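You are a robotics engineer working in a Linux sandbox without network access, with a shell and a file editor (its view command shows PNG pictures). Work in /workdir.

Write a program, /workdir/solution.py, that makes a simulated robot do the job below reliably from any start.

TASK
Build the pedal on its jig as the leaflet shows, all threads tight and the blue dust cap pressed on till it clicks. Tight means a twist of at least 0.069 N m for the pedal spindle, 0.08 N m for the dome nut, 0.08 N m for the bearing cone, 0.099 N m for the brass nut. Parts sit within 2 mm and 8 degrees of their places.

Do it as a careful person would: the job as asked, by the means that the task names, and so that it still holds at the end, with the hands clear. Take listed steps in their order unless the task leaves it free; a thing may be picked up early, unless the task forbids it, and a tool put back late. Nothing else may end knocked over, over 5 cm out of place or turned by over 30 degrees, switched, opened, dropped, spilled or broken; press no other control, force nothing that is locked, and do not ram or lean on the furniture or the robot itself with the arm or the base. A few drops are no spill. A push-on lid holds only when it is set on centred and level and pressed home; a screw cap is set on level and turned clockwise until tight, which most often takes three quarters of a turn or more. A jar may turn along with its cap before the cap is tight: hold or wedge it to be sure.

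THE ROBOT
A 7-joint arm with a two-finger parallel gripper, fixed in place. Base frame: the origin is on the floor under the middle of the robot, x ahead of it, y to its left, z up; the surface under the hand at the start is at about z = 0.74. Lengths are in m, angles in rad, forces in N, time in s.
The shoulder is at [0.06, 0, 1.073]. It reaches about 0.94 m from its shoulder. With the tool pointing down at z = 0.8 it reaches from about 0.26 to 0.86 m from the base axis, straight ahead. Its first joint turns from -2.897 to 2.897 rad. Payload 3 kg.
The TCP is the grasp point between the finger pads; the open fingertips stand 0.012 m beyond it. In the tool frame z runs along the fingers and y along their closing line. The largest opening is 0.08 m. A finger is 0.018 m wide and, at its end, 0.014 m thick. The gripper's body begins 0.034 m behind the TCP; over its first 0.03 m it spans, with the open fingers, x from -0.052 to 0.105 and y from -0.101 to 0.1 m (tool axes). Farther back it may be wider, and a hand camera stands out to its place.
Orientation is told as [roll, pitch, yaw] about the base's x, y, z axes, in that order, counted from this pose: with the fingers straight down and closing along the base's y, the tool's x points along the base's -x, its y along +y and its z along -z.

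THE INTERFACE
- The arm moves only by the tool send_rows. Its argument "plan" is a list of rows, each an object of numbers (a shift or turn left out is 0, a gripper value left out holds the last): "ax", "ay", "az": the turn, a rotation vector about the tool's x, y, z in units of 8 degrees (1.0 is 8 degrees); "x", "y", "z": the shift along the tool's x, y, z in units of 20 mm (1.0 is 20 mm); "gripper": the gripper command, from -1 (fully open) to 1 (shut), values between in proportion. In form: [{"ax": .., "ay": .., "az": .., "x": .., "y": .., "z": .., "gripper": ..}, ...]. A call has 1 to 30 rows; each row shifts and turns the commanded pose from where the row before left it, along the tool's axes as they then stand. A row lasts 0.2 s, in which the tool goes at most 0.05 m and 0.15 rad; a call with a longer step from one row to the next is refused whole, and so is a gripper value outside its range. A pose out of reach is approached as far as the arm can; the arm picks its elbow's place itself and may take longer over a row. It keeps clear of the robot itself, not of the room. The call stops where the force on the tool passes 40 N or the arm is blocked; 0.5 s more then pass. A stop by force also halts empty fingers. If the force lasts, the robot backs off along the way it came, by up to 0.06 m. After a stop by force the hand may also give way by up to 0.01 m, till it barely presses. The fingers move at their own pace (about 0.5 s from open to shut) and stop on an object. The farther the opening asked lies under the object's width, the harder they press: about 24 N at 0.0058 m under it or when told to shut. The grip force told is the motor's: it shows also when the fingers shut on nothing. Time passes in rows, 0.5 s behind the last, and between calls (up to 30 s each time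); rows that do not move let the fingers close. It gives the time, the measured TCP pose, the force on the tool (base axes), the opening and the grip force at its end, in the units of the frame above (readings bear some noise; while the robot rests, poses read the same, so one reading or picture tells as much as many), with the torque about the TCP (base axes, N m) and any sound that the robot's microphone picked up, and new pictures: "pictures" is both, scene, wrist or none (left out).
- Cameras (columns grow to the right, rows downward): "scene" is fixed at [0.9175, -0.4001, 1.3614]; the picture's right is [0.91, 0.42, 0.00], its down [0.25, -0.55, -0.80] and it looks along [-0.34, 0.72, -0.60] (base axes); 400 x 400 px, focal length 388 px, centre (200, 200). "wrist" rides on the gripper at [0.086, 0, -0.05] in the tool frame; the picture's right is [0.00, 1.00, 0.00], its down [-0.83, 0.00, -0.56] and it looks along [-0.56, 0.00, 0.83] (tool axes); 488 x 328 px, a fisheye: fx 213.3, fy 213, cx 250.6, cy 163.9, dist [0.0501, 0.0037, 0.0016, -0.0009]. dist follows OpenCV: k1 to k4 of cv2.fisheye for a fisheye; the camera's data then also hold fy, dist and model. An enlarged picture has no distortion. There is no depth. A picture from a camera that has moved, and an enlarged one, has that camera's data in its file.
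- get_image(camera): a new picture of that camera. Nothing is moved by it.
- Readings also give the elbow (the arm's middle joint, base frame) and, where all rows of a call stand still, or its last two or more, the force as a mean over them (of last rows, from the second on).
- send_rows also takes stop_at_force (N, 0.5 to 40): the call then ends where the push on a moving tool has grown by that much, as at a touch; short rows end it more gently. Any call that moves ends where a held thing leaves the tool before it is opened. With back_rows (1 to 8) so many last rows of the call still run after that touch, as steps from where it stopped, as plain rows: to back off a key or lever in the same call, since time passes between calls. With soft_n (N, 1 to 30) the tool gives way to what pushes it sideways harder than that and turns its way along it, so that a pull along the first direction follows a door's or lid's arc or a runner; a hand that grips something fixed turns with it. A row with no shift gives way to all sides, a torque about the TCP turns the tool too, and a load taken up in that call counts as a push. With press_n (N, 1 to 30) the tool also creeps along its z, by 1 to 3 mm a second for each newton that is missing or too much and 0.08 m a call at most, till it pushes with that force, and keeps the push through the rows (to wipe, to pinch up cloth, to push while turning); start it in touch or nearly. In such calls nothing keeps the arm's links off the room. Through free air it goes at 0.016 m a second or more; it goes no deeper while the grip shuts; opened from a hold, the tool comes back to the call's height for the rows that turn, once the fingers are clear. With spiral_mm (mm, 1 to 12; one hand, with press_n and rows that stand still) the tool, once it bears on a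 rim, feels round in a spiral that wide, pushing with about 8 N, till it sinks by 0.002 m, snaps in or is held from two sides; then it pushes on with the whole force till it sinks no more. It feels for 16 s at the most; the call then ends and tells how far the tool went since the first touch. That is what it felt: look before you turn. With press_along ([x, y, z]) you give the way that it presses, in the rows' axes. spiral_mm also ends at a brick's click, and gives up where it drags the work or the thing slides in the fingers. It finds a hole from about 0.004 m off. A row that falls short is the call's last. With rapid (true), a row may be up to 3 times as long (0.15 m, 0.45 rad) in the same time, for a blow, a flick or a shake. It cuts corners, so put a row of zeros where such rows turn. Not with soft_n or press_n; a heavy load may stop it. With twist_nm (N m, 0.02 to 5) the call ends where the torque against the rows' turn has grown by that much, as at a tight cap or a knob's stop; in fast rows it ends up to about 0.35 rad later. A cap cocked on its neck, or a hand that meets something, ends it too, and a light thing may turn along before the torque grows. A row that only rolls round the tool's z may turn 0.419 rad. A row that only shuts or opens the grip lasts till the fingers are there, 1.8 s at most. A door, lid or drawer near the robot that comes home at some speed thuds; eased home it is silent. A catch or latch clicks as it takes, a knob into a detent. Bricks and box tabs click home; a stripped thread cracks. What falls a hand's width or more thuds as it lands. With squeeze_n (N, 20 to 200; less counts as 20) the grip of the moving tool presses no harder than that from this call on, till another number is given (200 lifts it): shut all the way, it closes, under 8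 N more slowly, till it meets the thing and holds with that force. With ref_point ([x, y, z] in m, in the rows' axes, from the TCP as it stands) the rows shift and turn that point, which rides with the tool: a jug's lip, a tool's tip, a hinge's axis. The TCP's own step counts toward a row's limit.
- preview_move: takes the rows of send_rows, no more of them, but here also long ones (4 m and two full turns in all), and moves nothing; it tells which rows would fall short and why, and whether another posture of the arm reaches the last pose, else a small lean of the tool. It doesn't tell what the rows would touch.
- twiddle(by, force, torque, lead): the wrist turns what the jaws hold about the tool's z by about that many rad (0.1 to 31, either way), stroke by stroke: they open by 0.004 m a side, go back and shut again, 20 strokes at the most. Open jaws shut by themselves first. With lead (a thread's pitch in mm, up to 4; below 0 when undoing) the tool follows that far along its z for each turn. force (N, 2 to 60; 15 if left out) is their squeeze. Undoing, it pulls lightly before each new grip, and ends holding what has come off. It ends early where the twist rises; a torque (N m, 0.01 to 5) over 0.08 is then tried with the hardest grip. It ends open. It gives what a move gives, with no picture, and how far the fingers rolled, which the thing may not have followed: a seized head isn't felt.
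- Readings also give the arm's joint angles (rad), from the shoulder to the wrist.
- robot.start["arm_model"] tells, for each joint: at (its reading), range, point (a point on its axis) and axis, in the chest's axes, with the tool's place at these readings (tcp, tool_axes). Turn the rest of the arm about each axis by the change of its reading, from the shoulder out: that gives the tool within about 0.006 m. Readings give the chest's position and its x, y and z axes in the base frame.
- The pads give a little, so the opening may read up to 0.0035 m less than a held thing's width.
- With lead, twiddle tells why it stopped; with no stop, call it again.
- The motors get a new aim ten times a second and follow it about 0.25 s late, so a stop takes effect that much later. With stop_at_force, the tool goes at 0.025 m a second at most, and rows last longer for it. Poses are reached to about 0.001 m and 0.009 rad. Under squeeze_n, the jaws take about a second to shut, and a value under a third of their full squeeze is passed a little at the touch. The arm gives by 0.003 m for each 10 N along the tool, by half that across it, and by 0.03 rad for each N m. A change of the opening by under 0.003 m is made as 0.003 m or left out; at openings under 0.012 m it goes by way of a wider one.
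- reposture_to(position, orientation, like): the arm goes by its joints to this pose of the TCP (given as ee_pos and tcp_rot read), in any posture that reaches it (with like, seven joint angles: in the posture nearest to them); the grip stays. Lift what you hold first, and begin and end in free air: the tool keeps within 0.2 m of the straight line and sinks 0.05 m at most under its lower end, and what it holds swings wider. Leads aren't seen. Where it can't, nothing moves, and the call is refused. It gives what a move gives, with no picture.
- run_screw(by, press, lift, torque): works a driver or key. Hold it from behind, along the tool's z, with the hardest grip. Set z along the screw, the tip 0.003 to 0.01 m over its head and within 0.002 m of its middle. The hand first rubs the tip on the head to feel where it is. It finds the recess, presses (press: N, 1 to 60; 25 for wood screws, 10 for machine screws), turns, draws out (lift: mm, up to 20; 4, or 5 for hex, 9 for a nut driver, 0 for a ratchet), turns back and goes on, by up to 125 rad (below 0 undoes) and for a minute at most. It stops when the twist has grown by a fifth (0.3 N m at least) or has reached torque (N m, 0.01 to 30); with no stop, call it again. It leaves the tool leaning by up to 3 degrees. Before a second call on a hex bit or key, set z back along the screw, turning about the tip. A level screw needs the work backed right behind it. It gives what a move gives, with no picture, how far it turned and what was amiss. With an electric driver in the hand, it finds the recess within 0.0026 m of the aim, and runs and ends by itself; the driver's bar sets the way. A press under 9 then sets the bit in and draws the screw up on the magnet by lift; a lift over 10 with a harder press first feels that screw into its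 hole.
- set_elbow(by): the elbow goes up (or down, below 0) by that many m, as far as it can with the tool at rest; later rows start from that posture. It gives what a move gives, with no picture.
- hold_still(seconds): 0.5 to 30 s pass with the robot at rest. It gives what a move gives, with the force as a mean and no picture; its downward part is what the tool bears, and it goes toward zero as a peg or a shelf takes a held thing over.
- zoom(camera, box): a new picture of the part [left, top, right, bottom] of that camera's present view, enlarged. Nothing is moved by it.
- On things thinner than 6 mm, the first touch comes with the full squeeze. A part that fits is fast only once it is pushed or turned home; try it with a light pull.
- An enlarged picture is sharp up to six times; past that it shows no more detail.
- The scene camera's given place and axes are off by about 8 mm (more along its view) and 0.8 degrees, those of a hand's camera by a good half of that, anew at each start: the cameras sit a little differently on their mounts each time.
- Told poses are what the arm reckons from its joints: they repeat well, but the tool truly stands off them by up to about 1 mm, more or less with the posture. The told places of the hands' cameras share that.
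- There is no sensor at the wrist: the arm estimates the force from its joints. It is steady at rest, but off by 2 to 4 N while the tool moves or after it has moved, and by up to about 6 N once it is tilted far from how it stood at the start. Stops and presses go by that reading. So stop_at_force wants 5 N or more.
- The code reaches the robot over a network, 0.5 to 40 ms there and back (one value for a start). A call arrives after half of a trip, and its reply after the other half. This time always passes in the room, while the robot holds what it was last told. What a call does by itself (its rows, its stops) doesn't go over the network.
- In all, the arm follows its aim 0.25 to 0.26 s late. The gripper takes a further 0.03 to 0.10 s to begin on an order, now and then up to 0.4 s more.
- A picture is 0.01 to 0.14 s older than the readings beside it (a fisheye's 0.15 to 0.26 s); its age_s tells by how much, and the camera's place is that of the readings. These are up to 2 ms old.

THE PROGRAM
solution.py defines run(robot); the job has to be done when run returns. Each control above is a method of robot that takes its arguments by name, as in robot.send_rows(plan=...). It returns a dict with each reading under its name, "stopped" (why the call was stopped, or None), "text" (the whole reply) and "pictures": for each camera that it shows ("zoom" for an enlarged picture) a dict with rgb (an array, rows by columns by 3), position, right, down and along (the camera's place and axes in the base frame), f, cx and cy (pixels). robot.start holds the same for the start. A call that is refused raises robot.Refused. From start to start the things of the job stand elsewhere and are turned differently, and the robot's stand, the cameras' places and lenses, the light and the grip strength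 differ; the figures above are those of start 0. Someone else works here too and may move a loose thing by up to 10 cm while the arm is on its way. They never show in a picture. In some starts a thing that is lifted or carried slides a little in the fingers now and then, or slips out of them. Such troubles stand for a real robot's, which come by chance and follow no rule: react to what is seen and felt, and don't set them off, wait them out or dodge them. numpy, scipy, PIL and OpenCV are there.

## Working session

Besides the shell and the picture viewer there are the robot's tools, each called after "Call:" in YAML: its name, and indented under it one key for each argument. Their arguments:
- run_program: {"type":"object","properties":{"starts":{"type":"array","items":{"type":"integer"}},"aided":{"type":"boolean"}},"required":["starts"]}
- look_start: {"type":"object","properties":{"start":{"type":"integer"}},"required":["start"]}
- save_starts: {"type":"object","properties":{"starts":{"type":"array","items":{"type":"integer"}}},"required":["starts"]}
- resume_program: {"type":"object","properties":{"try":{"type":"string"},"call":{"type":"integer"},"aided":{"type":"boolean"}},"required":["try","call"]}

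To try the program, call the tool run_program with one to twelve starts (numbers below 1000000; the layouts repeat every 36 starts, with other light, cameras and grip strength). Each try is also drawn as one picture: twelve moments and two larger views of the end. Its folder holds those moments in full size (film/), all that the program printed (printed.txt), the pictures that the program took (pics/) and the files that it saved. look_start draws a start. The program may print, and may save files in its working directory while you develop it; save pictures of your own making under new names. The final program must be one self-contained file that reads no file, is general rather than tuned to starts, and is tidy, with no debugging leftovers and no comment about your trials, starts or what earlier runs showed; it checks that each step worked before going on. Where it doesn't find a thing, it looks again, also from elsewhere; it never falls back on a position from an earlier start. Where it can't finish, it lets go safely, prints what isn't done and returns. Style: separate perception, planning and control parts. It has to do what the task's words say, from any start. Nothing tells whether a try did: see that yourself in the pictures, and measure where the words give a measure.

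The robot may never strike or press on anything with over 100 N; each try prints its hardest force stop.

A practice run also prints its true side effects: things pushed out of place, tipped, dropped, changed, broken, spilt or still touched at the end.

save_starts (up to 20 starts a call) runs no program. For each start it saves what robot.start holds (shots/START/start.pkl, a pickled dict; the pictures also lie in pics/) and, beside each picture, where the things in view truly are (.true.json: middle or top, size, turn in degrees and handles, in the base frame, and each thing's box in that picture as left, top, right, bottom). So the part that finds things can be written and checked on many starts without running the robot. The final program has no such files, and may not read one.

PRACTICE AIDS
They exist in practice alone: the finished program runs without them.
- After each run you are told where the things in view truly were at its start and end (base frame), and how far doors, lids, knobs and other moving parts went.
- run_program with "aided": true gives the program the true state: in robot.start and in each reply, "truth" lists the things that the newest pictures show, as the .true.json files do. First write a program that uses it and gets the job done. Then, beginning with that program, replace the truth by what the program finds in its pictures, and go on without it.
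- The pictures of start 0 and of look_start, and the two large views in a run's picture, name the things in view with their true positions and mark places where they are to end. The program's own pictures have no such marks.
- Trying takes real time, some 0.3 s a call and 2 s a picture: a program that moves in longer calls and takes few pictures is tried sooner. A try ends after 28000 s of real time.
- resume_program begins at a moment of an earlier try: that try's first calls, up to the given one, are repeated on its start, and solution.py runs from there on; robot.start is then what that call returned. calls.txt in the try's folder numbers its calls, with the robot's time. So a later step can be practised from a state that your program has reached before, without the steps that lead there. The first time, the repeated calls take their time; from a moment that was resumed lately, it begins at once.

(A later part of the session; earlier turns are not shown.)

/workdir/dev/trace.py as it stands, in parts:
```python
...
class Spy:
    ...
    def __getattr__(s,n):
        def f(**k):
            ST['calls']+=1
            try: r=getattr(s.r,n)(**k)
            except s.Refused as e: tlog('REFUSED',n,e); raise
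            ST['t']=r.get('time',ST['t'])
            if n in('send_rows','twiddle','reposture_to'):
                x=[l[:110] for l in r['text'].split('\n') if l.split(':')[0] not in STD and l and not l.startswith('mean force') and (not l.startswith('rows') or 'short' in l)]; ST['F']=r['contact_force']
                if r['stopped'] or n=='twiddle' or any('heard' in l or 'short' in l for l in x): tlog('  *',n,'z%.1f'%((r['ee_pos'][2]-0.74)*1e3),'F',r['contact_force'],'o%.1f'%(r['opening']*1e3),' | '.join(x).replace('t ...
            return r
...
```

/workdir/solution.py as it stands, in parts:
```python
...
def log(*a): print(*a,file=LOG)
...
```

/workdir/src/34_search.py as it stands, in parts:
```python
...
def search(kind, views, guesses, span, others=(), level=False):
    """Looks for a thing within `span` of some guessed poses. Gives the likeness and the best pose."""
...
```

```bash
cd /workdir; cat src/34_search.py src/38_close.py; sed -n 1,114p src/14_kinds.py
```

```text
# Likenesses from which a place is worth a visit, a thing counts as found, as found beyond doubt, and as well seen.
FAINT, LIKELY, SURE, CLEAR, CERTAIN = 0.18, 0.3, 0.42, 0.52, 0.64


class Matcher:
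    """Scores rough poses of one kind of thing against the edges and colours of several views."""

    WAYS = 8

    def __init__(self, kind, views, centre, span, step, others=()):
        self.kind, self.step, self.others = kind, step, others
        self.maps = []
        around = centre + (kind.shape.radius + span) * np.array(list(itertools.product((-1, 1), (-1, 1), (0,))))
        around = np.vstack([around, centre + kind.shape.radius * Z])
        for view in views:
            if view.inside(view.project(centre), -0.5 * span * view.scale(centre)):
                part = view.crop(around, 0.01, step / 3)
                if part is not None:
                    self.maps.append((part, self._cues(part, step * part.scale(centre))))

    def _cues(self, view, cell):
        """Nearness to an edge of each direction, and to the right colour."""
        dx, dy = (cv2.Sobel(view.tone, cv2.CV_32F, *order) / 8 for order in ((1, 0), (0, 1)))
        xx, xy, yy = (dx * dx).sum(2), (dx * dy).sum(2), (dy * dy).sum(2)
        slopes = [np.sqrt(np.abs(c * c * xx + 2 * c * s * xy + s * s * yy))
                  for c, s, _ in map(along, np.arange(self.WAYS) * math.pi / self.WAYS)]
        reach = np.ones((2 * max(1, round(cell / 3)) + 1,) * 2, np.uint8)
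        cues = []
        for k, slope in enumerate(slopes):
            edge = np.clip((slope - 1.5 * slopes[k - self.WAYS // 2] - 0.008) / 0.035, 0, 1).astype(np.float32)
            near = cv2.GaussianBlur(cv2.dilate(edge, reach), (0, 0), cell / 3)
            cues.append(near - 0.6 * cv2.blur(near, (int(7 * cell) | 1,) * 2))
        cues.append(cv2.GaussianBlur(np.float32(view.colours == self.kind.colour), (0, 0), cell / 2))
        return np.array(cues)

    def scores(self, pose, shifts):
        """The score of the pose under each of the shifts."""
        shape, total, weight = self.kind.shape, np.zeros(len(shifts)), 0
        centre = pose(shape.centre)
        for view, cues in self.maps:
            points, tangents = visible_contour(view, shape, pose, self.others, most=70)
            if len(points) < 8:
                continue
            pixels, normals = image_normals(view, pose(points), tangents @ pose.R.T)
            ways = np.round(np.arctan2(normals[:, 1], normals[:, 0]) / math.pi * self.WAYS).astype(int) % self.WAYS
            core = view.project(pose(shape.core[:20]))
            core = core[view.inside(core)]
            layers = np.r_[ways, np.full(len(core), self.WAYS)]
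            shares = np.r_[np.ones(len(ways)), np.full(len(core), 0.35 * len(ways) / max(len(core), 1))]
            moved = np.round(view.project(centre + shifts) - view.project(centre)).astype(np.int32)
            pixels = np.vstack([pixels, core]).astype(np.int32)
            places = (layers * view.size[1] + pixels[:, 1]) * view.size[0] + pixels[:, 0]
            total += cues.take((moved[:, 1] * view.size[0] + moved[:, 0])[:, None] + places, mode='clip') @ shares
            weight += len(ways)
        return total / (weight + 10)

    def best(self, pose, shifts):
        scores = self.scores(pose, shifts)
        return scores.max(), pose.shifted(shifts[scores.argmax()])

    def climb(self, score, pose, turn, level=False):
        """Turns and shifts a pose step by step while its score rises."""
        shifts = self.step * lattice(2, 2, 0 if level else 2) * 0.7
        axes = [Z] if level else [*pose.R.T[:2 if not self.kind.period else 3]]
        for _ in range(6):
            centre = pose(self.kind.shape.centre)
            tried = [pose] + [pose.turned(sign * turn * axis, centre) for axis in axes for sign in (1, -1)]
            gain, better = max((self.best(p, shifts) for p in tried), key=rating)
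            if gain < score + 0.004:
                break
            score, pose = gain, better
        return score, pose


def lattice(*counts):
    return np.array(list(itertools.product(*[range(-n, n + 1) for n in counts])), float)


def likeness(kind, pose, views, others=()):
    """How well the views bear out that the thing has this pose, from 0 (not at all) to about 1."""
    support, count = edge_support(kind.shape, pose, views, others)
    core = pose(kind.shape.core)
    colours = np.concatenate([view.colour_at(core[~view.hidden(core, others)]) for view in views] + [[]])
    share = np.sum(colours == kind.colour) / (np.sum(colours != UNSEEN) + 5)
    usual = 0.05 if kind.colour in (METAL, BOARD) else 0.35
    in_view = max([np.mean(view.colour_at(core) != UNSEEN) for view in views] + [0])
    return support * count / (count + 25) * (0.55 + 0.55 * min(1, share / usual)) * min(1, in_view / 0.6), count


def crops(views, kind, pose, margin=0.012):
    parts = [view.crop(pose(kind.shape.hull), margin) for view in views]
    return [part for part in parts if part is not None]


def search_step(kind):
    return np.clip(kind.shape.radius / 18, 0.8 * MM, 7 * MM)


def attitudes(kind, ups=None):
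    return list(kind.orientations(1.7 * search_step(kind) / kind.shape.radius, ups))


def resting_poses(kind, eye, sight, world):
    """The ways in which the thing can rest with its middle on a line of sight."""
    shape, poses = kind.shape, []
    point = eye + sight * (world.level + 0.012 - eye[2]) / sight[2]
    floors = world.floor(point + 0.6 * shape.radius * lattice(1, 1, 0))
    for R, floor in itertools.product(attitudes(kind), {round(floor, 2): floor for floor in floors}.values()):
        height = floor - ((shape.hull - shape.centre) @ R[2]).min()
        poses.append(Pose(eye + sight * (height - eye[2]) / sight[2] - R @ shape.centre, R))
    return poses


def search(kind, views, guesses, span, others=(), level=False):
    """Looks for a thing within `span` of some guessed poses. Gives the likeness and the best pose."""
    shape, step = kind.shape, search_step(kind)
    middles = np.array([guess(shape.centre) for guess in guesses])
    matcher = Matcher(kind, views, middles.mean(0), span + np.ptp(middles, axis=0).max() / 2, step,
                      [] if shape.radius > 0.03 else others)
    shifts = step * lattice(*[math.ceil(span / step)] * 2, 0)
    found = sorted((matcher.best(guess, shifts) for guess in guesses), key=lambda item: -item[0])
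    distinct = found[:1]
    for score, pose in found:
        if score > 0.75 * found[0][0] and not any(alike(kind, pose, other, 0.35) for _, other in distinct):
            distinct.append((score, pose))
            if len(distinct) == (2 if level else 5):
                break
    results = []
    for score, pose in distinct:
        _, pose = matcher.climb(score, pose, 1.7 * step / shape.radius, level)
        parts = crops(views, kind, pose)
        spread = (4, 4, 0.1, 0.05, 0.05, 5) if level else (4, 4, 4, 6, 6, 8)
        pose = fit_pose(shape, pose, parts, spread, others, np.array([1.2, 0.9, 0.6, 0.4]) * step / MM + 0.3)
        score, count = likeness(kind, pose, parts, others)
        results.append(((score - 0.25) * count ** 0.5 * (1 + 0.05 * pose.R[2, 2]), score, pose))
    return max(results, key=rating)[1:]


def alike(kind, a, b, angle):
    """Whether two poses show the thing in about the same place and attitude."""
    if np.linalg.norm(a(kind.shape.centre) - b(kind.shape.centre)) > angle * kind.shape.radius + 2 * MM:
        return False
    if not kind.period:
        cosine = a.R[:, 2] @ b.R[:, 2]
        return (abs(cosine) if kind.reversible else cosine) > math.cos(angle)
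    return min((a @ twin).gap(b)[1] for twin in kind.twins) < angle


FINE = (1.5, 1, 0.7, 0.5, 0.35)     # mm within which edges are sought, round by round
DOUBT = 0.09    # by how much an unexpected pose has to fit better than the expected one


def polish(world, part, pose, views):
    """Refines a part's pose, taking it to rest flat on something unless the views speak against that.

    Gives the likeness, the pose and whether it is plain that the part rests so.
    """
    others, shape = world.bodies([part]), part.shape
    turn, lift = 0.4 if part.kind.keyed and world.on_peg(part) else 8, 0.8 if len(views) > 1 else 0.1
    free, lead = fit_pose(shape, pose, views, (2, 2, 2, 5, 5, 8), others, FINE), math.inf
    if part.kind.marks:
        pose, lead = likeliest_flip(part.kind.marks, free, views, others)
        free = fit_pose(shape, pose, views, (2, 2, 2, 5, 5, 8), others, FINE)
    results = [(likeness(part.kind, free, views, others)[0] - DOUBT, free, False)]
    for guess in (pose, free):
        flat = world.settled(part, guess, views[-1].pose.p - guess(shape.centre))
        if flat:
            flat = fit_pose(shape, flat, views, (2, 2, lift, 0.2, 0.2, turn), others, FINE)
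            results.append((likeness(part.kind, flat, views, others)[0], flat, lead > 11))
    return max(results, key=rating)


def likeliest_flip(marks, pose, views, others):
    """Of the four poses that fill the same box, the one whose marks are best confirmed, and its lead."""
    flips = [pose @ Pose().turned(math.pi * axis, marks.centre) for axis in (0 * X, X, Y, Z)]
    evidence = [sum((edge_hits(view, marks, flip, others)[0] - 0.45).sum() for view in views) for flip in flips]
    return flips[np.argmax(evidence)], np.diff(sorted(evidence))[-1]


def examine(world, part, views, hints=(), doubts=0):
    """Finds a part in near views of the place where it was, farther off with each doubt; gives what `polish` gives."""
    guesses, found, eye = [part.pose], [part.pose, *hints], views[0].pose.p
    if world.on_peg(part, 0.03):
        found += [world.peg(part), find_on_peg(world, part, views)[1]]
    if not world.on_peg(part):
        guesses += resting_poses(part.kind, eye, unit(part.centre - eye), world)
    match = search(part.kind, views, guesses, (5 + 7 * doubts) * MM, world.bodies([part]))[1]
    found.append(match)
    if not part.kind.reversible:
        turn = math.pi / 2 * match.R[:, 2] if part.kind.marks else math.pi * unit(np.cross(match.R[:, 2], X + Z))
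        found.append(world.settled(part, match.turned(turn, match(part.shape.centre))))
    return max((polish(world, part, pose, views) for pose in filter(None, found)), key=rating)


def measure_hold(kind, grip, views, others):
    """How a part sits in the jaws now, given the grip that they had on it."""
    tool, contact, shape = views[0].tool, grip.contact, kind.shape.squeezed(grip.hold.R[1], 1 - kind.give)
    expected, across = tool @ grip.hold, tool.R[:, 1]
    aside = unit(np.cross(across, expected(contact) - views[0].pose.p))
    away = np.cross(aside, across)

    def fitted(pose, spread):
        pose = fit_pose(shape, pose, views, spread, others, FINE, expected, np.c_[aside, across, away], contact)
        return edge_support(shape, pose, views, others)[0], pose

    firm = fitted(expected, (0.45, 0.15, 0.1, 0.5, 0.3 if kind.soft else 1.2, 0.5))
    matcher = Matcher(kind, views[:1], expected(shape.centre), 0.02, max(MM, shape.radius / 40), others)
    slides = (matcher.step * lattice(int(0.009 / matcher.step), 0, int(0.013 / matcher.step)) + 0.006 * Z) @ tool.R.T
    tilted = [expected.turned(angle * DEG * across, expected(contact)) for angle in range(-45, 46, 3)]
    match = max((matcher.best(pose, slides) for pose in tilted), key=rating)[1]
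    guesses = [pose.shifted(depth * MM * away) for pose in (match, firm[1]) for depth in (-2.5, 0, 2.5)]
    guesses += [expected.shifted(slide * MM * tool.R[:, 2]) for slide in range(-3, 22, 3)]
    slid = max((fitted(guess, (4, 0.15, 3, 0.5, 15, 0.5)) for guess in guesses), key=rating)
    return tool.inv() @ (slid if slid[0] > firm[0] + DOUBT * (2 if kind.soft else 1) else firm)[1]


def measure_seat(world, step, views, others):
    """How well near views show the mouth of a step's mate, and the step's entry pose as it shows there."""
    mate, seat = world.mate(step), world.seat(step, step.entry)
    mouth = mate.pose.inv() @ seat
    start = world.nominal(STEPS[step.mate]) if step.rocks else mate.pose
    play = 1.5 * MM * (lattice(int(2 * step.sway), 1, 0) @ seat.R.T if step.rocks else lattice(0, 0, 0))
    spread = (step.sway, 1, 0.05, 0.3, 0.3, 3 if step.rocks else 0.1)
    starts = [start @ Pose(R=rot(angle * DEG * Z)) for angle in {-step.swivel, 0, step.swivel}]
    fits = [fit_pose(mate.shape, pose.shifted(shift), views, spread, others, FINE, axes=seat.R, pivot=mouth.p)
            for pose in starts for shift in play]
    support, seen = max(((edge_support(mate.shape, pose, views, others)[0], pose) for pose in fits), key=rating)
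    seen = (seen if support > LIKELY else start) @ mouth
    return support, upright([*seen.p[:2], seat.p[2]], seen.yaw)


def find_in_line(world, part, step, views, expected):
    """Looks for a part on the line of its seat: upright at about the expected height, unless the views
    speak against that. Gives the likeness and the pose."""
    kind, shape, others, seat = part.kind, part.shape, world.bodies([part]), world.seat(step, expected)
    yaws = [Pose(R=rot(angle * DEG * Z)) for angle in ((0, 15, 30, 45) if kind.period == 60 else (0,))]

    def fitted(pose, spread):
        pose = fit_pose(shape, pose, views, spread, others, FINE)
        return likeness(kind, pose, views, others)[0], pose

    if step.thread or step.snaps:
        slack = 0.5 if step.rocks and len(views) > 1 else 0.1
        near = [fitted(seat.shifted(rise * MM * Z) @ yaw, (slack, slack, 1.5, 0.3, 0.3, 10))
                for yaw in yaws for rise in (-1, 0, 1)]
    else:
        play = MM * (1.5 * lattice(1, 0, 0) if step.x else 0.8 * lattice(1, 1, 0)) @ seat.R.T
        near = [fitted(seat.shifted(shift), (1, 1, 0.03, *[1 if step.x else 0.1] * 2, 5)) for shift in play]
    span = (step.entry + 3 - step.seat) * MM
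    matcher = Matcher(kind, views, world.seat(step)(shape.centre) + span / 2 * Z, span, MM, others)
    bases = [world.seat(step).shifted(share * span * Z) @ yaw for share in steps(span, 8 * MM) for yaw in yaws]
    guesses = sorted((matcher.best(base, MM * lattice(3, 3, 4)) for base in bases), key=rating)[-2:]
    far = [fitted(matcher.climb(*guess, 6 * DEG)[1], (1.5, 1.5, 2, 8, 8, 10)) for guess in guesses]
    return max(near + [(score - DOUBT, pose) for score, pose in far if world.height(pose) > step.seat - 1], key=rating)


UNSEEN, WOOD, BOARD, METAL, BLACK, TEAL, BLUE, RED, AMBER, BRASS = range(10)


@dataclass(eq=False)
class Kind:
    """What there is to know about a sort of thing in order to find it and to take it."""

    shape: Shape
    colour: int
    period: int = 0         # degrees about its axis after which it looks the same; 0 if it is round
    rests: tuple = ()       # directions, other than its axis, that point up when it lies still
    pinches: tuple = ()     # closing line, width and contact points (mm) of each way to grip it; best first
    reversible: bool = False    # whether it works either way up
    squeeze: float = 200    # the hardest grip that it may get (N)
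    soft: bool = False      # whether shut jaws would squash it
    give: float = 0         # the share of its width that it loses in a grip
    keyed: bool = False     # whether its holder sets its heading
    makeshifts: tuple = ()  # further pinches for when it has fallen between other things
    marks: Shape = None     # of a part whose outline stays the same when it is turned over: what does change

    def orientations(self, step, ups=None):
        """Its attitudes on a level surface, about `step` apart."""
        for up in ups or (Z, *self.rests):
            on_end = abs(up[2]) == 1
            period = self.period * DEG if on_end else 2 * math.pi
            for share in steps(period, step)[1:]:
                yield rot(share * period * Z) @ turn_onto(up, Z)

    @property
    def slender(self):
        """Whether it is too thin to be stood on its end."""
        size = self.shape.high - self.shape.low
        return size.min() < 0.22 * size[2]

    def turns(self):
        """The turns about its axis that leave it looking the same."""
        return [Pose(R=rot(angle * DEG * Z)) for angle in range(0, 360, self.period or 15)]

    def twins(self):
        """The same with its reversals."""
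        return self.turns + [pose.turned(math.pi * X, self.shape.centre) for pose in self.turns if self.reversible]

    def nearest_twin(self, pose, like):
        """Of the poses that look the same as `pose`, the one nearest to `like`."""
        pose = min((pose @ twin for twin in self.twins), key=lambda twin: twin.gap(like)[1])
        return pose if self.period else Pose(pose.p, turn_onto(like.R[:, 2], pose.R[:, 2]) @ like.R)

    def nearest_rest(self, up):
        """The direction nearest to `up` (its own axes) that points up in one of its rests."""
        turns = [twin.R for twin in self.twins] + [rot(heading(up) * Z)] * (not self.period)
        return max((R @ unit(rest) for rest in (Z, *self.rests) for R in turns), key=lambda rest: rest @ up)


KINDS = {
    'spindle': Kind(spindle_shape(), BLACK, 0, [(1, 0, -0.09)], [(X, 10.8, [(0, 0, 96), (0, 0, 70)])],
                    makeshifts=[(X, 10.8, [(0, 0, 56), (0, 0, 83), (0, 0, 42)]), (X, 14, [(0, 0, 4)]),
                                (X, 7.7, [(0, 0, 117)])]),
    'seal': Kind(ring_shape(14.1, 10.1, 0, 4.5).done(), RED, 0, [], [(X, 28.2, [(0, 0, 2.6)])], True, 20, True),
    'cage': Kind(cage_shape(), BOARD, 0, [], [(X, 21.6, [(0, 0, 2.5)])], True, 20),
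    'rod plate': Kind(rod_plate_shape(), METAL, 180, [(0, 0.98, -0.18), (0.98, 0, -0.19)],
                      [(X, 65.8, [(0, 0, 68), (0, 0, 50), (0, 0, 30)]), (Y, 5.8, [(30, 0, 66), (30, 0, 40)])]),
    'barrel': Kind(barrel_shape(), METAL, 0, [X], [(X, 17, [(0, 0, 61), (0, 0, 45)])], True,
                   makeshifts=[(X, 17, [(0, 0, 35), (0, 0, 68)]), (Z, 70, [(0, 0, 35)])]),
    'block': Kind(block_shape(), BLACK, 360, [-Z, X, -X, Y, -Y],
                  [(Y, 25.4, [(3, 0, 60), (3, 0, 48), (3, 0, 35), (3, 0, 12)]),
                   (X, 28.7, [(3.35, 0, 60), (3.35, 0, 45), (3.35, 0, 15)]), (Z, 69.8, [(3, 0, 34.9)])],
                  give=0.028, marks=block_shape(marks_only=True)),
    'reflector': Kind(Shape().prism(box(3.8, 15.9), 0, 57.9).done(), AMBER, 180, [X],
                      [(X, 3.7, [(0, 0, 53.5)]), (Y, 15.6, [(0, 0, 55), (0, 0, 42), (1.9, 0, 46)]),
                       (X, 3.7, [(0, 5, 54.5)])], True, 20, keyed=True,
                      makeshifts=[(Y, 15.6, [(1.9, 0, 35), (1.9, 0, 55)]), (Z, 57.9, [(1.9, 0, 28.95)])]),
    'cup plate': Kind(cup_plate_shape(), METAL, 180, [-Z], [(Y, 34, [(0, 0, 2)]), (Y, 28.2, [(32, 0, 2)])],
                      makeshifts=[(Y, 33.5, [(6, 0, 2)]), (Y, 28.2, [(22, 0, 2), (41, 0, 2)])]),
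    'dome nut': Kind(dome_nut_shape(), METAL, 60, [-Z, X], [(X, 11, [(0, 0, 5.5)]), (Y, 12.7, [(0, 0, 5)])],
                     makeshifts=[(Z, 12, [(0, 0, 6)])]),
    'cone': Kind(cone_shape(), BLACK, 60, [-Z, (0.96, 0, -0.29)], [(X, 15, [(0, 0, 9.5)]), (Y, 19.5, [(0, 0, 4)])],
                 makeshifts=[(Z, 12, [(0, 0, 6)])]),
    'washer': Kind(ring_shape(9, 4.8, 0, 2).done(), METAL, 0, [], [(X, 18, [(0, 0, 2)])], True, 20),
    'brass nut': Kind(Shape(1.0).prism(hexagon(13), 0, 7).circle(4.1, 7).circle(4.1, 0).done(), BRASS, 60,
                      [X], [(X, 13, [(0, 0, 5)]), (Y, 15, [(0, 0, 3.5)])], True,
                      makeshifts=[(Z, 7, [(0, 0, 3.5)])]),
    'cap': Kind(Shape().lathe([(15.5, 0), (15.5, 24.1), (12, 28.1)]).circle(14.05, 0).done(), BLUE, 0,
                [-Z, X], [(X, 31, [(0, 0, 19), (0, 0, 13), (0, 0, 7)])], squeeze=20, soft=True,
                makeshifts=[(Z, 28.1, [(0, 0, 14)])]),
}
JIG = Kind(jig_shape(), TEAL, 360)
LEAFLET = Kind(leaflet_shape(), METAL, 360)

# What each board carries when it is stocked: the part and the place of its foot (mm).
STOCK = ([('seal', -61, -94, 24), ('cage', -1, -94, 22), ('cage', 59, -94, 22), ('cup plate', -1, -42, 24),
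          ('barrel', 39, 82, 10), ('spindle', -46, 82, 12), ('rod plate', -1, 17, 17.5)],
         [('washer', 0, -40, 22), ('cone', -58, -40, 20), ('brass nut', 58, -40, 20), ('cap', 58, 20, 10),
          ('reflector', -57.5, 20.5, 10), ('reflector', 0.5, 20.5, 10), ('block', -48, 84, 10), ('block', 38, 83, 10),
          ('dome nut', -30, -93, 18), ('dome nut', 30, -93, 18)])
BOARDS = (Kind(board_shape([((-61, -94), (12, 24), (9, 28)), ((-1, -94), (9, 22), (5.2, 25)),
                            ((59, -94), (9, 22), (5.2, 25)), ((-1, -42), (9, 24), (4.5, 28)),
                            ((-1, 17), (10, 22), (4.8, 28)), ((39, 82), (5, 30)), ((-46, 82), (12, 31))]), BOARD),
          Kind(board_shape([((0, -40), (7.5, 22), (3.4, 24)), ((-58, -40), (5.3, 20), (3.3, 30)),
                            ((58, -40), (5.3, 20), (3.3, 26)), ((58, 20), (12, 17)),
                            ((-30, -93), (4.5, 18), (2.2, 23)), ((30, -93), (4.5, 18), (2.2, 23)),
                            ((-48, 84), (2.8, 25)), ((38, 83), (2.8, 25))],
                           holders=[(-57.5, 20.5), (0.5, 20.5)]), BOARD))
BLANK = board_shape([])
DECK = 10 * MM      # the thickness of the boards and of the jig's base

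TIPS = 12 * MM      # how far the fingers reach beyond the TCP
FINGERS = {side: finger_shape(side) for side in (1, -1)}
PALM = Shape().solid(box(56, 202), -100, box(50, 202), -34).done(halo=0)
HAND = hand_shape()
CAMERA_MOUNT = Pose(np.array([87.55, 0.61, -51.0]) * MM, rot([-0.46816, -0.46731, 1.51953]))
```

```bash
cd /workdir; for d in runs/03[389]_* runs/04[14]_*; do if ! grep -q INDUCED $d/log.txt; then s=$(grep -h "slipped out" $d/log.txt | sed 's/.*TROUBLE the //; s/ slipped.*//' | tr '\n' ','); [ -n "$s" ] && echo "$d $s $(tail -1 $d/printed.txt | cut -c1-40)"; fi; done; ls -d runs/03[389]_* runs/04[14]_* | wc -l;  grep -h "TROUBLE" runs/039*/log.txt runs/041*/log.txt runs/044_start{32,33,35,56,60}/log.txt | sed 's/.*TROUBLE //; s/ o[0-9.]* F.*//' | sort | uniq -c | sort -rn
```

```text
runs/033_start115 rod plate, Not done: dome nut, dome nut, cage, cone
runs/038_start190 block, The pedal is built.
runs/038_start194 block, Not done: block, reflector, reflector, c
runs/039_start216 dome nut, The pedal is built.
runs/039_start220 cage, The pedal is built.
runs/039_start224 block,cap, The pedal is built.
runs/039_start229 block, The pedal is built.
runs/041_start22 rod plate, The pedal is built.
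runs/041_start27 spindle,rod plate, The pedal is built.
runs/041_start29 brass nut, The pedal is built.
runs/041_start31 dome nut, The pedal is built.
runs/044_start32 seal,cup plate,dome nut, The pedal is built.
runs/044_start33 dome nut,cage, The pedal is built.
60
     20 there is no way for the arm
     10 the block was not found
      6 the dome nut was not found
      4 the dome nut slipped out of the jaws
      2 the rod plate slipped out of the jaws
      2 the cage slipped out of the jaws
      2 the block slipped out of the jaws
      2 stopped in row 1: the force on the tool passed its limit at 40 N (the readings are from after the stop); the commanded pose is now the measured one
      1 the spindle slipped out of the jaws
      1 the seal slipped out of the jaws
      1 the dome nut has moved
      1 the cup plate slipped out of the jaws
      1 the cap was not found
      1 the cap slipped out of the jaws
      1 the cap does not go onto its place
      1 the cage was not found
      1 the brass nut slipped out of the jaws
```

```bash
cd /workdir; cat src/62_hand.py src/16_steps.py; sed -n 1,158p src/20_world.py
```

```text
class Hand:
    """Travels over the bench, takes parts and lets them go."""

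    def __init__(self, arm, planner):
        self.arm, self.planner, self.world = arm, planner, planner.world
        self.part = self.grip = None    # what it holds, and how
        self.peg = None                 # the pose in which that stood on its peg, if it did

    def holds(self, part, width):
        """Whether the jaws are closed on a part of about that width. A soft one may hardly press back."""
        pressing = self.arm.squeeze > 1 or part.kind.soft
        return pressing and max(width - 5.5 * MM, MM) < self.arm.opening < width + 2.2 * MM

    def check(self, stopped=None, may_touch=False):
        """Raises Trouble if the part is gone from the jaws or a move was cut short."""
        if self.part and not self.holds(self.part, self.grip.width):
            self.arm.settle()
        if self.part and ('left the tool' in (stopped or '') or not self.holds(self.part, self.grip.width)):
            name, self.part = self.part.name, None
            raise Trouble(f'the {name} slipped out of the jaws')
        if stopped and not may_touch:
            raise Trouble(stopped)

    def travel(self, goal, joints, opening=None):
        """Goes to a pose over everything in the way. The planner is told of a goal that was not reached."""
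        stopped = self._travel(goal, joints, opening)
        if not stopped and np.dot(self.arm.pose.gap(goal), (1 / (8 * MM), 1 / (5 * DEG))) > 1:
            stopped = 'the arm fell short'
        self.check(stopped, may_touch=True)
        if stopped:
            self.planner.failures.append(goal)
            self.arm.shift(0.02 * Z)
            raise Trouble(stopped)

    def _travel(self, goal, joints, opening):
        """The jaws get their new opening at the top of the way. Gives the reason if the way was cut short."""
        arm, space = self.arm, self.planner.space()
        load = self.part and (self.part.shape, self.grip.hold)
        changes = opening is not None and abs(opening - arm.opening) > 2 * MM
        openings = np.linspace(arm.opening, opening, 3) if changes else [arm.opening]
        up, across, down = space.route(arm.aim, arm.joints, goal, joints, openings, load)
        postures = arm.kinematics.follow(arm.joints, up + across + down)
        fits = functools.partial(space.arm_fits, rearmost=min(REARMOST, arm.joints[1] - 0.1))
        if not postures or np.abs(postures[-1] - joints).max() > 0.6 or not all(map(fits, postures[1::2])):
            swing = space.swing(arm.aim, arm.joints, goal, joints, openings, load)
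            if swing is None:
                return 'there is no way for the arm'
            up, postures, down = swing
            stopped = arm.run(up[1:]) or next(filter(None, map(arm.reposture, postures)), None)
            if stopped:
                return stopped
            up, across, down = [], between(arm.aim, down[0], 0.03, 0.13), down[1:-2] + slowly(down[-3:])
        pause = (up + across or [arm.aim])[-1:] * (4 - len(across) if changes else 0)
        return arm.run(up + across + pause + down, [(len(up), opening)] if changes else [])

    def hover(self, stop, opening=None):
        self.travel(stop.tool.shifted(stop.rise * Z), stop.joints, opening)

    def lower(self, z, force, step=5 * MM):
        """Goes straight down until the TCP is at that height or meets that force; gives how far it is short."""
        start, drop = self.arm.aim, self.arm.pose.p[2] - z
        near, end = (start.shifted(-depth * Z) for depth in (max(drop - 4 * MM, 0), drop))
        path = between(start, near, step, 1) + between(near, end, 1.5 * MM, 1)
        self.check(self.arm.run(path, stop_at_force=force), may_touch=True)
        return self.arm.pose.p[2] - z

    def rise(self, z):
        self.check(self.arm.shift((z - self.arm.pose.p[2]) * Z, 8 * MM))

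    def take(self, part, grip, tool, top):
        """From above a part, goes down to a tool pose, grips the part and lifts it back to the height `top`."""
        arm = self.arm
        self.check(arm.align(tool.shifted((top - tool.p[2]) * Z), grip.hold(grip.contact)))
        if self.lower(tool.p[2], 12) < 2.5 * MM:
            arm.settle()
            before, opening = arm.pose.inv() @ part.pose, arm.opening
            arm.grip(grip.width - 4 * MM if part.kind.soft else 0, squeeze_n=part.kind.squeeze)
            if self.holds(part, grip.width):
                R = turn_onto(before.R @ grip.hold.R[1], Y) @ before.R
                hold = Pose(before(grip.contact) * [1, 0, 1] - R @ grip.contact, R)
                self.peg = part.pose if self.world.on_peg(part, 4 * MM) else None
                self.part, self.grip, part.pose = part, Grip(hold, grip.contact, grip.width), None
                return self.rise(top)
            arm.grip(opening)
        self.planner.failures.append(tool)
        self.rise(top)
        raise Trouble(f'the jaws missed the {part.name}')

    def bring(self, goal, height, force, leeway=2.5 * MM):
        """Lines the held part up at a height over a pose and lowers it there; gives whether it got there."""
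        tool = goal @ self.grip.hold.inv()
        self.check(self.arm.align(tool.shifted(height * Z), self.grip.hold.p, self.part.kind.keyed))
        return self.lower(tool.p[2], force, 3 * MM) < leeway

    def release(self, opening):
        part, self.part = self.part, None
        part.pose = self.arm.pose @ self.grip.hold
        self.arm.grip(opening)

    def stroke(self, drop, opening):
        """Grips what is between the jaws, turns it clockwise while sinking a little, lets go and turns back."""
        start, shares = self.arm.aim, np.arange(1, 6) / 5
        forth = [start @ Pose(share * drop * Z, rot(share * SWEEP * Z)) for share in shares]
        back = [start @ Pose(drop * Z, rot((1 - share) * SWEEP * Z)) for share in shares]
        self.check(self.arm.run([start] + forth + forth[-1:] * 2 + back, [(0, 0), (7, opening)], squeeze_n=20))


@dataclass(frozen=True)
class Thread:
    """How a part is screwed on. Heights are in mm."""

    pitch: float
    torque: float       # well above the least that counts as tight (N m)
    bites: float        # height of its foot above the bench where the thread begins to hold it up
    grip: float         # height of the TCP above its foot while it is turned
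    lowest: float = 0   # height above the bench under which the turning fingers would meet other parts

    def level(self, foot):
        """The TCP's height for turning the part with its foot at that height."""
        return max(foot + self.grip, self.lowest)


@dataclass(frozen=True)
class Step:
    """A step of the leaflet. Heights are those of the part's foot above the bench, in mm."""

    part: str
    mate: int           # the step whose part it goes onto; None for the jig
    x: float            # its place along the mate's x axis
    turn: float         # degrees between its x axis and the mate's
    entry: float        # where it meets the mate
    release: float      # from where down it may be let go
    seat: float
    thread: Thread = None
    snaps: bool = False
    deepest: float = None   # for a part that would tip the pedal if it were pushed in farther
    swivel: float = 0       # degrees by which its mate can turn on its own seat
    sway: float = 1         # how far the mate's mouth is apt to lie off its place along the mate's x axis
    lean: float = 0         # of the hand, in degrees, so that it passes the spindle
    better: 'Step' = None   # another way to do the step, taken where there is room for it

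    @property
    def rocks(self):
        """Whether the mate belongs to the pedal's body, which has play on the spindle."""
        return self.mate not in (None, 0)


DOME_THREAD = Thread(1.0, 0.13, 145.5, 13.5, 156.5)
STEPS = (
    Step('spindle', None, 0, 0, 46.3, 43, 34.4, Thread(1.2, 0.12, 41.2, 100)),
    Step('seal', 0, 0, 0, 163.3, 135, 55.7, better=Step('seal', 0, 0, 0, 163.3, 58, 55.7, lean=60)),
    Step('cage', 0, 0, 0, 163.3, 135, 61.1),
    Step('rod plate', 0, 0, 0, 159, 64, 60.3),
    Step('barrel', 0, 0, 0, 163.3, 110, 67.4),
    Step('block', 3, 30, 0, 146.1, 108, 67.2, sway=0.15),
    Step('block', 3, -30, 180, 146.1, 108, 67.2, sway=0.15),
    Step('reflector', 5, 13.35, 0, 137, 130, 77, deepest=128, swivel=8),
    Step('reflector', 6, 13.35, 0, 137, 130, 77, deepest=128, swivel=8),
    Step('cup plate', 0, 0, 0, 163.3, 139.5, 137),
    Step('dome nut', 9, 30, 0, 146.1, 147.2, 139.3, DOME_THREAD),
    Step('dome nut', 9, -30, 0, 146.1, 147.2, 139.3, DOME_THREAD),
    Step('cage', 0, 0, 0, 163.3, 153, 140.2),
    Step('cone', 0, 0, 0, 163.3, 157, 142.6, Thread(1.0, 0.13, 149.5, 18.5)),
    Step('washer', 0, 0, 0, 163.3, 160, 154.5),
    Step('brass nut', 0, 0, 0, 163.3, 163.8, 156.4, Thread(1.0, 0.16, 162.4, 14.5)),
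    Step('cap', 0, 0, 0, 163.3, 147, 139.5, snaps=True),
)
SWEEP = 110 * DEG   # of one stroke on a thread, centred where the jaws close across the pedal


class Thing:
    """Something on the bench. It has no pose while its place is unknown."""

    def __init__(self, name, kind, pose=None, deck=None, home=None):
        self.name, self.kind, self.shape, self.pose = name, kind, kind.shape, pose
        self.deck = deck    # half the length and width of a flat top that things can stand on
        self.home = home    # the board that has a peg for it, and its place there

    @property
    def centre(self):
        return self.pose(self.shape.centre)

    def uprightness(self, pose):
        """1 if it is the right way up in that pose, 0 if it lies and -1 if it is upside down."""
        return abs(pose.R[2, 2]) if self.kind.reversible else pose.R[2, 2]


class World:
    """What the robot knows of the bench."""

    def __init__(self):
        self.level = 0.74
        self.jig = Thing('jig', JIG, deck=(0.056, 0.037))
        self.leaflet = Thing('leaflet', LEAFLET)
        self.boards = [Thing('board', kind, deck=(0.087, 0.117)) for kind in BOARDS]
        self.clutter = []
        self.built = []         # the parts of the steps that are done
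        self.mirages = []       # kinds and places of parts that a near look did not bear out
        self.table = None       # the corners of the table's top
        self.parts = [Thing(name, KINDS[name], home=(board, np.array(place) * MM))
                      for board, stock in zip(self.boards, STOCK) for name, *place in stock]

    def known(self, without=()):
        things = [self.jig, self.leaflet] + self.boards + self.clutter + self.parts
        return [thing for thing in things if thing.pose is not None and thing not in without]

    def bodies(self, without=()):
        return [(thing.shape, thing.pose) for thing in self.known(without)]

    def floor(self, points):
        """Height of the table, board or jig base under each point."""
        heights = np.full(np.shape(points)[:-1], self.level)
        for thing in [self.jig] + self.boards:
            if thing.pose is not None:
                local = (points - thing.pose.p) @ thing.pose.R
                heights[(np.abs(local[..., :2]) < thing.deck).all(-1)] = self.level + DECK
        return heights

    def wall_distance(self, point):
        """How far a point lies short of the wall, which is taken to begin a little way behind the leaflet."""
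        return math.inf if self.jig.pose is None else 0.46 - self.jig.pose.inv()(point)[1]

    def edge_distance(self, point):
        """How far a point lies within the edge of the table."""
        return cv2.pointPolygonTest(np.float32(self.table[:, :2]), point[:2], True)

    def taken(self, part, pose):
        """Whether another part fills the room that this one would take in that pose."""
        core = pose(part.shape.core)
        return any(np.mean(other.shape.distance(other.pose.inv()(core)) < 0) > 0.6
                   for other in self.parts if other is not part and other.pose is not None)

    def covered(self, part, pose):
        """Whether another part would keep this one from being lifted straight up from that pose."""
        middle = pose(part.shape.centre)
        overhead = [(shape, other) for shape, other in self.bodies([part]) if other(shape.hull)[:, 2].min() > middle[2]]
        return hidden_from(middle + 10 * Z, pose(part.shape.core), overhead).any()

    def letdowns(self, part, pose):
        """How often such a part was looked for in vain near that pose."""
        centre = pose(part.shape.centre)
        return sum(kind is part.kind and np.linalg.norm(place - centre) < 0.012 for kind, place in self.mirages)

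    def bears(self, part, pose):
        """Whether the part could lie there, on the table or on something that stands on it."""
        corners = pose(part.shape.hull)
        on_table = self.edge_distance(pose(part.shape.centre)) > -6 * MM
        return on_table and -6 * MM < (corners[:, 2] - self.floor(corners)).min() < 6 * MM

    def loose(self):
        return [part for part in self.parts if part not in self.built]

    def strays(self):
        return [part for part in self.loose() if part.pose is not None and not self.on_peg(part)]

    def fixed(self):
        return [self.jig, self.leaflet] + self.boards + self.built

    def part_for(self, step):
        return next(part for part in self.loose() if part.name == step.part)

    def peg(self, part):
        board, place = part.home
        return board.pose @ Pose(place)

    def on_peg(self, part, within=8 * MM):
        return part.pose is not None and np.linalg.norm(self.peg(part)(part.shape.centre) - part.centre) < within

    def mate(self, step):
        return self.jig if step.mate is None else self.built[step.mate]

    def seat(self, step, height=None):
        """The pose of a step's part in line with its mate's mouth, at its seat or another height (mm)."""
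        mate = self.mate(step).pose
        mouth = mate([step.x * MM, 0, self.level + step.entry * MM - mate.p[2]])
        height = step.seat if height is None else height
        yaw = mate.yaw if self.mate(step).kind.period else self.jig.pose.yaw
        return upright([*mouth[:2], self.level + height * MM], yaw + step.turn * DEG)

    def move_mate(self, step, entry):
        """Notes that the step's entry has been seen at that pose, if its mate is one that can move."""
        if step.rocks:
            mate = self.mate(step)
            mate.pose = entry @ self.seat(step, step.entry).inv() @ mate.pose

    def nominal(self, step):
        """The seat of a step's part if nothing had any play."""
        mate = self.jig.pose if step.mate is None else self.nominal(STEPS[step.mate])
        return upright([*mate(step.x * MM * X)[:2], self.level + step.seat * MM], mate.yaw + step.turn * DEG)

    def height(self, pose):
        """Of a pose above the bench, in mm."""
        return (pose.p[2] - self.level) / MM

    def in_line(self, part, step, below):
        """Whether the part stands in line with its seat, with its foot under that height."""
        if part.pose is None:
            return False
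        off = np.linalg.norm((part.centre - self.nominal(step)(part.shape.centre))[:2])
        return (off < (4.5 if step.x or step.thread else 2.5) * MM and part.pose.tilt < (15 if step.thread else 8) * DEG
                and step.seat - 2 < self.height(part.pose) < below)

    def support(self, part, point):
        """The height of what a part would rest on at that point: a peg of its kind, or the floor."""
        pegs = [self.peg(other).p for other in self.parts if other.kind is part.kind]
        return next((peg[2] for peg in pegs if np.linalg.norm((peg - point)[:2]) < 6 * MM), self.floor(point))

    def settled(self, part, pose, sight=Z):
        """The nearest pose along a line of sight in which the part rests flat on something, or None."""
        centre = pose(part.shape.centre)
        R = turn_onto(pose.R @ part.kind.nearest_rest(pose.R[2]), Z) @ pose.R
        if part.kind.keyed and self.on_peg(part):
            R = self.peg(part).R
        pose = Pose(centre - R @ part.shape.centre, R)
        lowest = pose(part.shape.hull)[:, 2].min()
        for reach in sorted(np.arange(-24, 25, 2) * MM, key=abs):
            height = self.support(part, centre + reach * sight / sight[2])
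            if abs(lowest + reach - height) < 1.1 * MM:
                return pose.shifted((height - lowest) * sight / sight[2])
        return None

    def toppled(self, part):
        """The pose of a part that has been let go, once it has tipped over its lowest corner to the nearest rest."""
        pose, corners = part.pose, part.pose(part.shape.hull)
        turn = rotvec(turn_onto(pose.R @ part.kind.nearest_rest(pose.R[2]), Z))
        return self.settled(part, pose.turned(turn, corners[corners[:, 2].argmin()])) or pose
```

```bash
cd /workdir; cat > dev/y1.py <<'EOF'
import glob,re,sys
out=[]
for f in sorted(sum((glob.glob('/workdir/runs/%s*/log.txt'%p) for p in sys.argv[1:]),[])):
    step=None; d={}
    for l in open(f):
        m=re.search(r'== STEP (\d+)',l)
        if m: step=int(m[1])
        if step in(5,6) and ' line ' in l or step in (7,8) and ' seat ' in l:
            y=float(re.search(r' y(-?[\d.]+)',l)[1]); y=(y+90)%180-90
            d.setdefault(step,[]).append(round(y))
    if 8 in d: out.append('%s %s'%(f.split('/')[-2][9:],' '.join('%d>%d>%d'%(d[k][-1],d[k+2][0],d[k+2][-1]) for k in (5,6))))
print(' | '.join(out))
EOF
python3 dev/y1.py 033 038 039 041 044; grep -n "def block_shape" -A22 src/12_models.py; grep -n "def rod_plate_shape" -A12 src/12_models.py; sed -n '/== STEP 5/,/== STEP 6/p;/== STEP 7/,/== STEP 8/p' runs/044_start60/log.txt | cut -c1-200
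```

```text
109 0>0>0 0>0>1 | 110 0>-1>0 0>0>0 | 111 0>-1>-1 -1>-1>-2 | 112 -1>2>2 4>3>4 | 115 -2>-1>-1 -2>-2>-2 | 120 0>0>0 0>0>0 | 122 0>-1>-2 -2>-2>-2 | 127 0>1>0 1>1>1 | 78 0>0>-1 0>1>0 | 80 0>-1>-2 1>1>1 | 81 2>2>1 1>1>2 | 88 0>-1>-1 0>0>0 | 180 2>2>2 1>1>2 | 184 0>1>0 1>1>0 | 185 1>2>2 4>3>3 | 186 2>0>1 1>1>1 | 187 0>2>2 1>0>0 | 190 0>0>0 -1>-1>0 | 195 0>-1>-2 0>0>0 | 196 0>-1>-1 -2>-2>-2 | 199 0>1>1 0>0>0 | 216 0>-1>-1 0>-1>0 | 218 0>1>1 1>1>2 | 219 0>1>1 0>0>0 | 220 0>-2>-2 2>1>1 | 221 0>1>1 2>2>1 | 224 1>1>1 2>1>0 | 225 1>0>0 1>1>1 | 227 -1>-1>-2 -1>-1>-3 | 229 -1>-2>-2 0>-1>-1 | 230 0>1>1 1>1>1 | 234 -2>2>1 0>-1>0 | 21 0>0>0 2>2>1 | 22 1>1>0 1>0>-2 | 23 0>0>0 0>0>0 | 26 1>-1>-1 0>-2>-1 | 27 -1>-2>-1 -1>-1>-2 | 28 0>0>0 1>1>1 | 29 0>0>0 1>0>1 | 30 0>0>0 1>0>0 | 31 -1>1>1 0>0>0 | 254 0>1>1 1>1>1 | 262 0>2>2 2>1>1 | 264 0>0>0 1>0>0 | 268 -1>-1>-1 -2>-2>-2 | 269 0>0>0 2>1>1 | 32 1>1>0 0>1>0 | 33 -1>1>1 1>0>0 | 35 1>1>0 0>0>0 | 56 0>1>1 1>1>2 | 60 0>0>-1 2>0>0
36:def block_shape(marks_only=False):
37-    """The origin lies in the square hole, the slot is on the +x side and open at the top.
38-
39-    Its marks are the edges that tell its sides and ends apart.
40-    """
41-    half, top = [(-11, -10.5), (-9.4, -12.1), (16.2, -12.1), (17.8, -10.5)], 69.6
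42-    slot = [(17.8, -5.7), (15.7, -5.7), (15.7, -8.25), (11, -8.25)]
43-
44-    def mirrored(polygon):
45-        return [(x, -y) for x, y in polygon[::-1]]
46-
47-    shape, back = Shape(), [*half[:2], (11, -12.1)]
48-    pieces = [(back + mirrored(back), 0, top), (rect(10, 17.8, -9, 9), 0, 10.1)]
49-    for polygon, *span in (([(10, -12.1), *half[2:], (17.8, -8.25), (10, -8.25)], 0, top),
50-                           (rect(15.7, 17.8, -9, -5.7), 0, top), (rect(-8, 14.4, -12.7, -11), 2.6, 66.8)):
51-        pieces += [(polygon, *span), (mirrored(polygon), *span)]
52-    for polygon, z0, z1 in pieces:
53-        shape.solid(polygon, z0, polygon, z1)
54-    shape.outline(box(6.6, 6.6), 0).outline(box(6.6, 6.6), top).path([(*q, top) for q in slot + mirrored(slot)])
55-    shape.path([(17.8, -5.7, top), (17.8, -5.7, 10.1), (17.8, 5.7, 10.1), (17.8, 5.7, top)])
56-    for x, z in ((17.8, 0), (-11, 0), (-11, top)):
57-        shape.line((x, -5.7, z), (x, 5.7, z))
58-    if not marks_only:
21:def rod_plate_shape():
22-    shape = plate_into(Shape(), 4.5, 7).circle(5.8, 7).lathe([(13.4, 0), (13.4, 4.5)], rims=[0]).circle(12, 0)
23-    for x in (-30, 30):
24-        shape.prism(box(5.8, 5.8, (x, 0)), 7, 75.5, lower=False)
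25-        shape.lathe([(2.95, 75.5), (2.95, 84.8), (2, 85.8)], (x, 0), rims=[2])
26-    return shape.done()
27-
28-
29-def cup_plate_shape():
30-    shape = plate_into(Shape(), 0, 2.5).lathe([(13.4, 2.5), (13.4, 5.8)], rims=[1], bore=12.2).circle(12.05, 5.8)
31-    for z in (0, 2.5):
32-        shape.circle(3.4, z, (-30, 0)).circle(3.4, z, (30, 0))
33-    return shape.circle(5.3, 0).done()
 769 433 == STEP 5 block real 1547 cpu 119
 774 436  look #56 block s0.80 flat (-40.0 -139.0 -0.0 y-43.3 t0.1) moved 0.3 0.9s
 774 436  plan fitting block c0.3 w25 pad[0 4] pick f136 l0 o35 > f179 l0 z72 o35 0.2s
 784 442  conf #57 s0.79 alone 0.74/255 flat (-39.9 -139.3 -0.3 y-43.7 t0.1) d [-0.1 -0.2 -0.3]
 788 447  align 5 [-0.4  0.9  0.5] 0.1deg
 794 451  took o25.1/25.4 F38 off [-0.1  0.   0.2]
 798 455  hold #58 s0.65 d [-0.1   0.02 -0.14] [-0.1 -0.4 -0.3] o25.1
 798 455  seat #59 s0.84 (30.1 -0.5 146.1 y-0.4 t0.0) was (30.5 -0.6 146.1 y-0.0 t0.0)
 804 459  align 4 [ 0.3 -0.2  0.2] 0.3deg
 812 461  release (30.1 -0.4 73.0 y-0.2 t0.2)
 820 469  seat #0 s0.73 (30.1 -0.2 146.1 y0.3 t0.0) was (30.1 -0.5 146.1 y-0.4 t0.0)
 820 469  line #60 block s0.82 (30.7 -0.3 67.2 y-0.4 t0.5) exp 67.2 1.0s
 820 469 == STEP 6 block real 1660 cpu 125
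 879 504 == STEP 7 reflector real 1805 cpu 135
 884 507  look #67 reflector s0.76 FREE (115.6 -10.7 7.4 y10.6 t0.3) moved 4.0 0.5s
 888 510  look #68 reflector s0.71 flat (116.8 -12.1 9.1 y11.0 t0.1) moved 1.7 0.8s
 888 510  plan fitting reflector c2.8 w16 pad[0 4] pick f-168 l0 o26 > f179 l0 z128 o26 1.5s
 895 513  conf #69 s0.76 alone 0.66/84 flat (116.5 -12.1 8.9 y10.9 t0.1) d [-0.3  0.2 -0.2]
 899 517  align 4 [ 0.1 -0.4 -0.2] 0.0deg
 904 521  took o15.4/15.6 F18 off [-0.3  0.   0.3]
 908 525  hold #70 s0.88 d [ 0.38 -0.17  0.64] [-0.4 -0.9  0.3] o15.4
 908 525  seat #71 s0.79 (43.6 -0.0 137.0 y-0.3 t0.0) was (44.6 -0.4 137.0 y-0.4 t0.0)
 916 529  align 4 [ 0.2 -0.2 -1. ] 0.8deg
 918 532  seat #72 s0.75 (44.2 -0.3 137.0 y-0.3 t0.0) was (43.6 -0.0 137.0 y-0.3 t0.0)
 922 533  release (43.7 -0.1 129.2 y179.6 t0.7)
 931 541  seat #0 s0.79 (43.6 -0.3 137.0 y-1.1 t0.0) was (43.6 -0.0 137.0 y-0.3 t0.0)
 931 541  line #73 reflector s0.63 (43.8 1.5 77.0 y-2.3 t1.7) exp 77.0 0.7s
 931 541 == STEP 8 reflector real 1919 cpu 152
```

```bash
cd /workdir; for d in runs/03[389]_* runs/04[14]_*; do if ! grep -q INDUCED $d/log.txt; then grep -h -B4 "slipped out" $d/log.txt | grep "took\|left the tool\|slipped\|hold" | cut -c1-70 | awk -v d=$d '{printf "%s | ", $0} /slipped/{print ""}' | sed 's/  */ /g; s/send_rows//; s/F \[[^]]*\]//; s/off \[[^]]*\]//' ; fi; done | cut -c1-220; sed -n 1,60p dev/trace.py | cut -c1-220 | grep -n "DROPS" 
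```

```text
 695 413 *  z111.2  o0.0 stopped in row | 695 413 TROUBLE the rod plate slipped out of the jaws o0.0 F22.7 | 
 596 366 *  z90.1  o0.0 stopped in row 4: | 596 366 TROUBLE the block slipped out of the jaws o0.0 F30.8 | 
1663 1057 took o25.1/25.4 F24  | 1667 1058 *  z151.2  o0.0 stopped in row | 1667 1058 TROUBLE the block slipped out of the jaws o0.0 F19.2 | 
1144 626 took o10.3/11.0 F24  | 1147 627 *  z194.6  o0.0 heard: thud | st | 1147 627 TROUBLE the dome nut slipped out of the jaws o0.0 F18.3 | 
1459 824 took o21.1/21.6 F19  | 1462 825 *  z199.2  o0.0 heard: thud | s | 1462 825 TROUBLE the cage slipped out of the jaws o0.0 F3.6 | 
 155 105 took o25.2/25.4 F22  | 156 106 *  z94.2  o0.0 stopped in row | 156 106 TROUBLE the block slipped out of the jaws o0.0 F16.9 | 
2109 1165 took o30.0/31.0 F21  | 2111 1166 *  z155.1  o26.3 heard: thud | | 2111 1166 TROUBLE the cap slipped out of the jaws o26.3 F0.0 | 
 673 391 *  z92.8  o0.0 stopped in row 3 | 673 391 TROUBLE the block slipped out of the jaws o0.0 F16.2 | 
 392 212 took o64.4/65.8 F28  | 396 213 *  z267.3  o0.0 stopped in row 1 | 396 213 TROUBLE the rod plate slipped out of the jaws o0.0 F20.3 | 
 142 102 TROUBLE the spindle slipped out of the jaws o11.2 F0.1 | 
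 502 294 took o65.6/65.8 F34  | 504 295 *  z251.8  o4.4 heard: thud | s | 504 295 TROUBLE the rod plate slipped out of the jaws o4.4 F0.0 | 
1417 729 took o12.3/13.0 F29  | 1420 730 *  z203.6  o0.0 heard: thud | st | 1420 730 TROUBLE the brass nut slipped out of the jaws o0.0 F22.3 | 
 149 102 took o11.6/12.7 F37  | 151 103 *  z122.6  o0.0 heard: thud | | 151 103 TROUBLE the dome nut slipped out of the jaws o0.0 F26.8 | 
 469 251 hold #27 s0.90 d [-1.79 0.07 1.79] [-1.2 4.5 -1.2] o27.3 | 472 252 *  z339.2  o23.4 heard: thud | s | 472 252 TROUBLE the seal slipped out of the jaws o23.4 F0.0 | 
 981 578 took o33.1/34.0 F22  | 982 579 *  z167.8  o0.0 stopped in row 5 | 983 580 TROUBLE the cup plate slipped out of the jaws o0.0 F16.2 | 
1242 730 took o10.1/11.0 F22  | 1247 732 * reposture_to z247.6  o0.0 heard: thud | | 1248 733 TROUBLE the dome nut slipped out of the jaws o0.0 F17.1 | 
 90 71 took o10.3/11.0 F26  | 101 73 *  z37.5  o0.0 stopped in row 17 | 102 74 TROUBLE the dome nut slipped out of the jaws o0.0 F19.7 | 
 523 300 took o20.5/21.6 F18  | 525 301 *  z198.0  o0.0 stopped in row 6 | 526 302 TROUBLE the cage slipped out of the jaws o0.0 F0.0 | 
```

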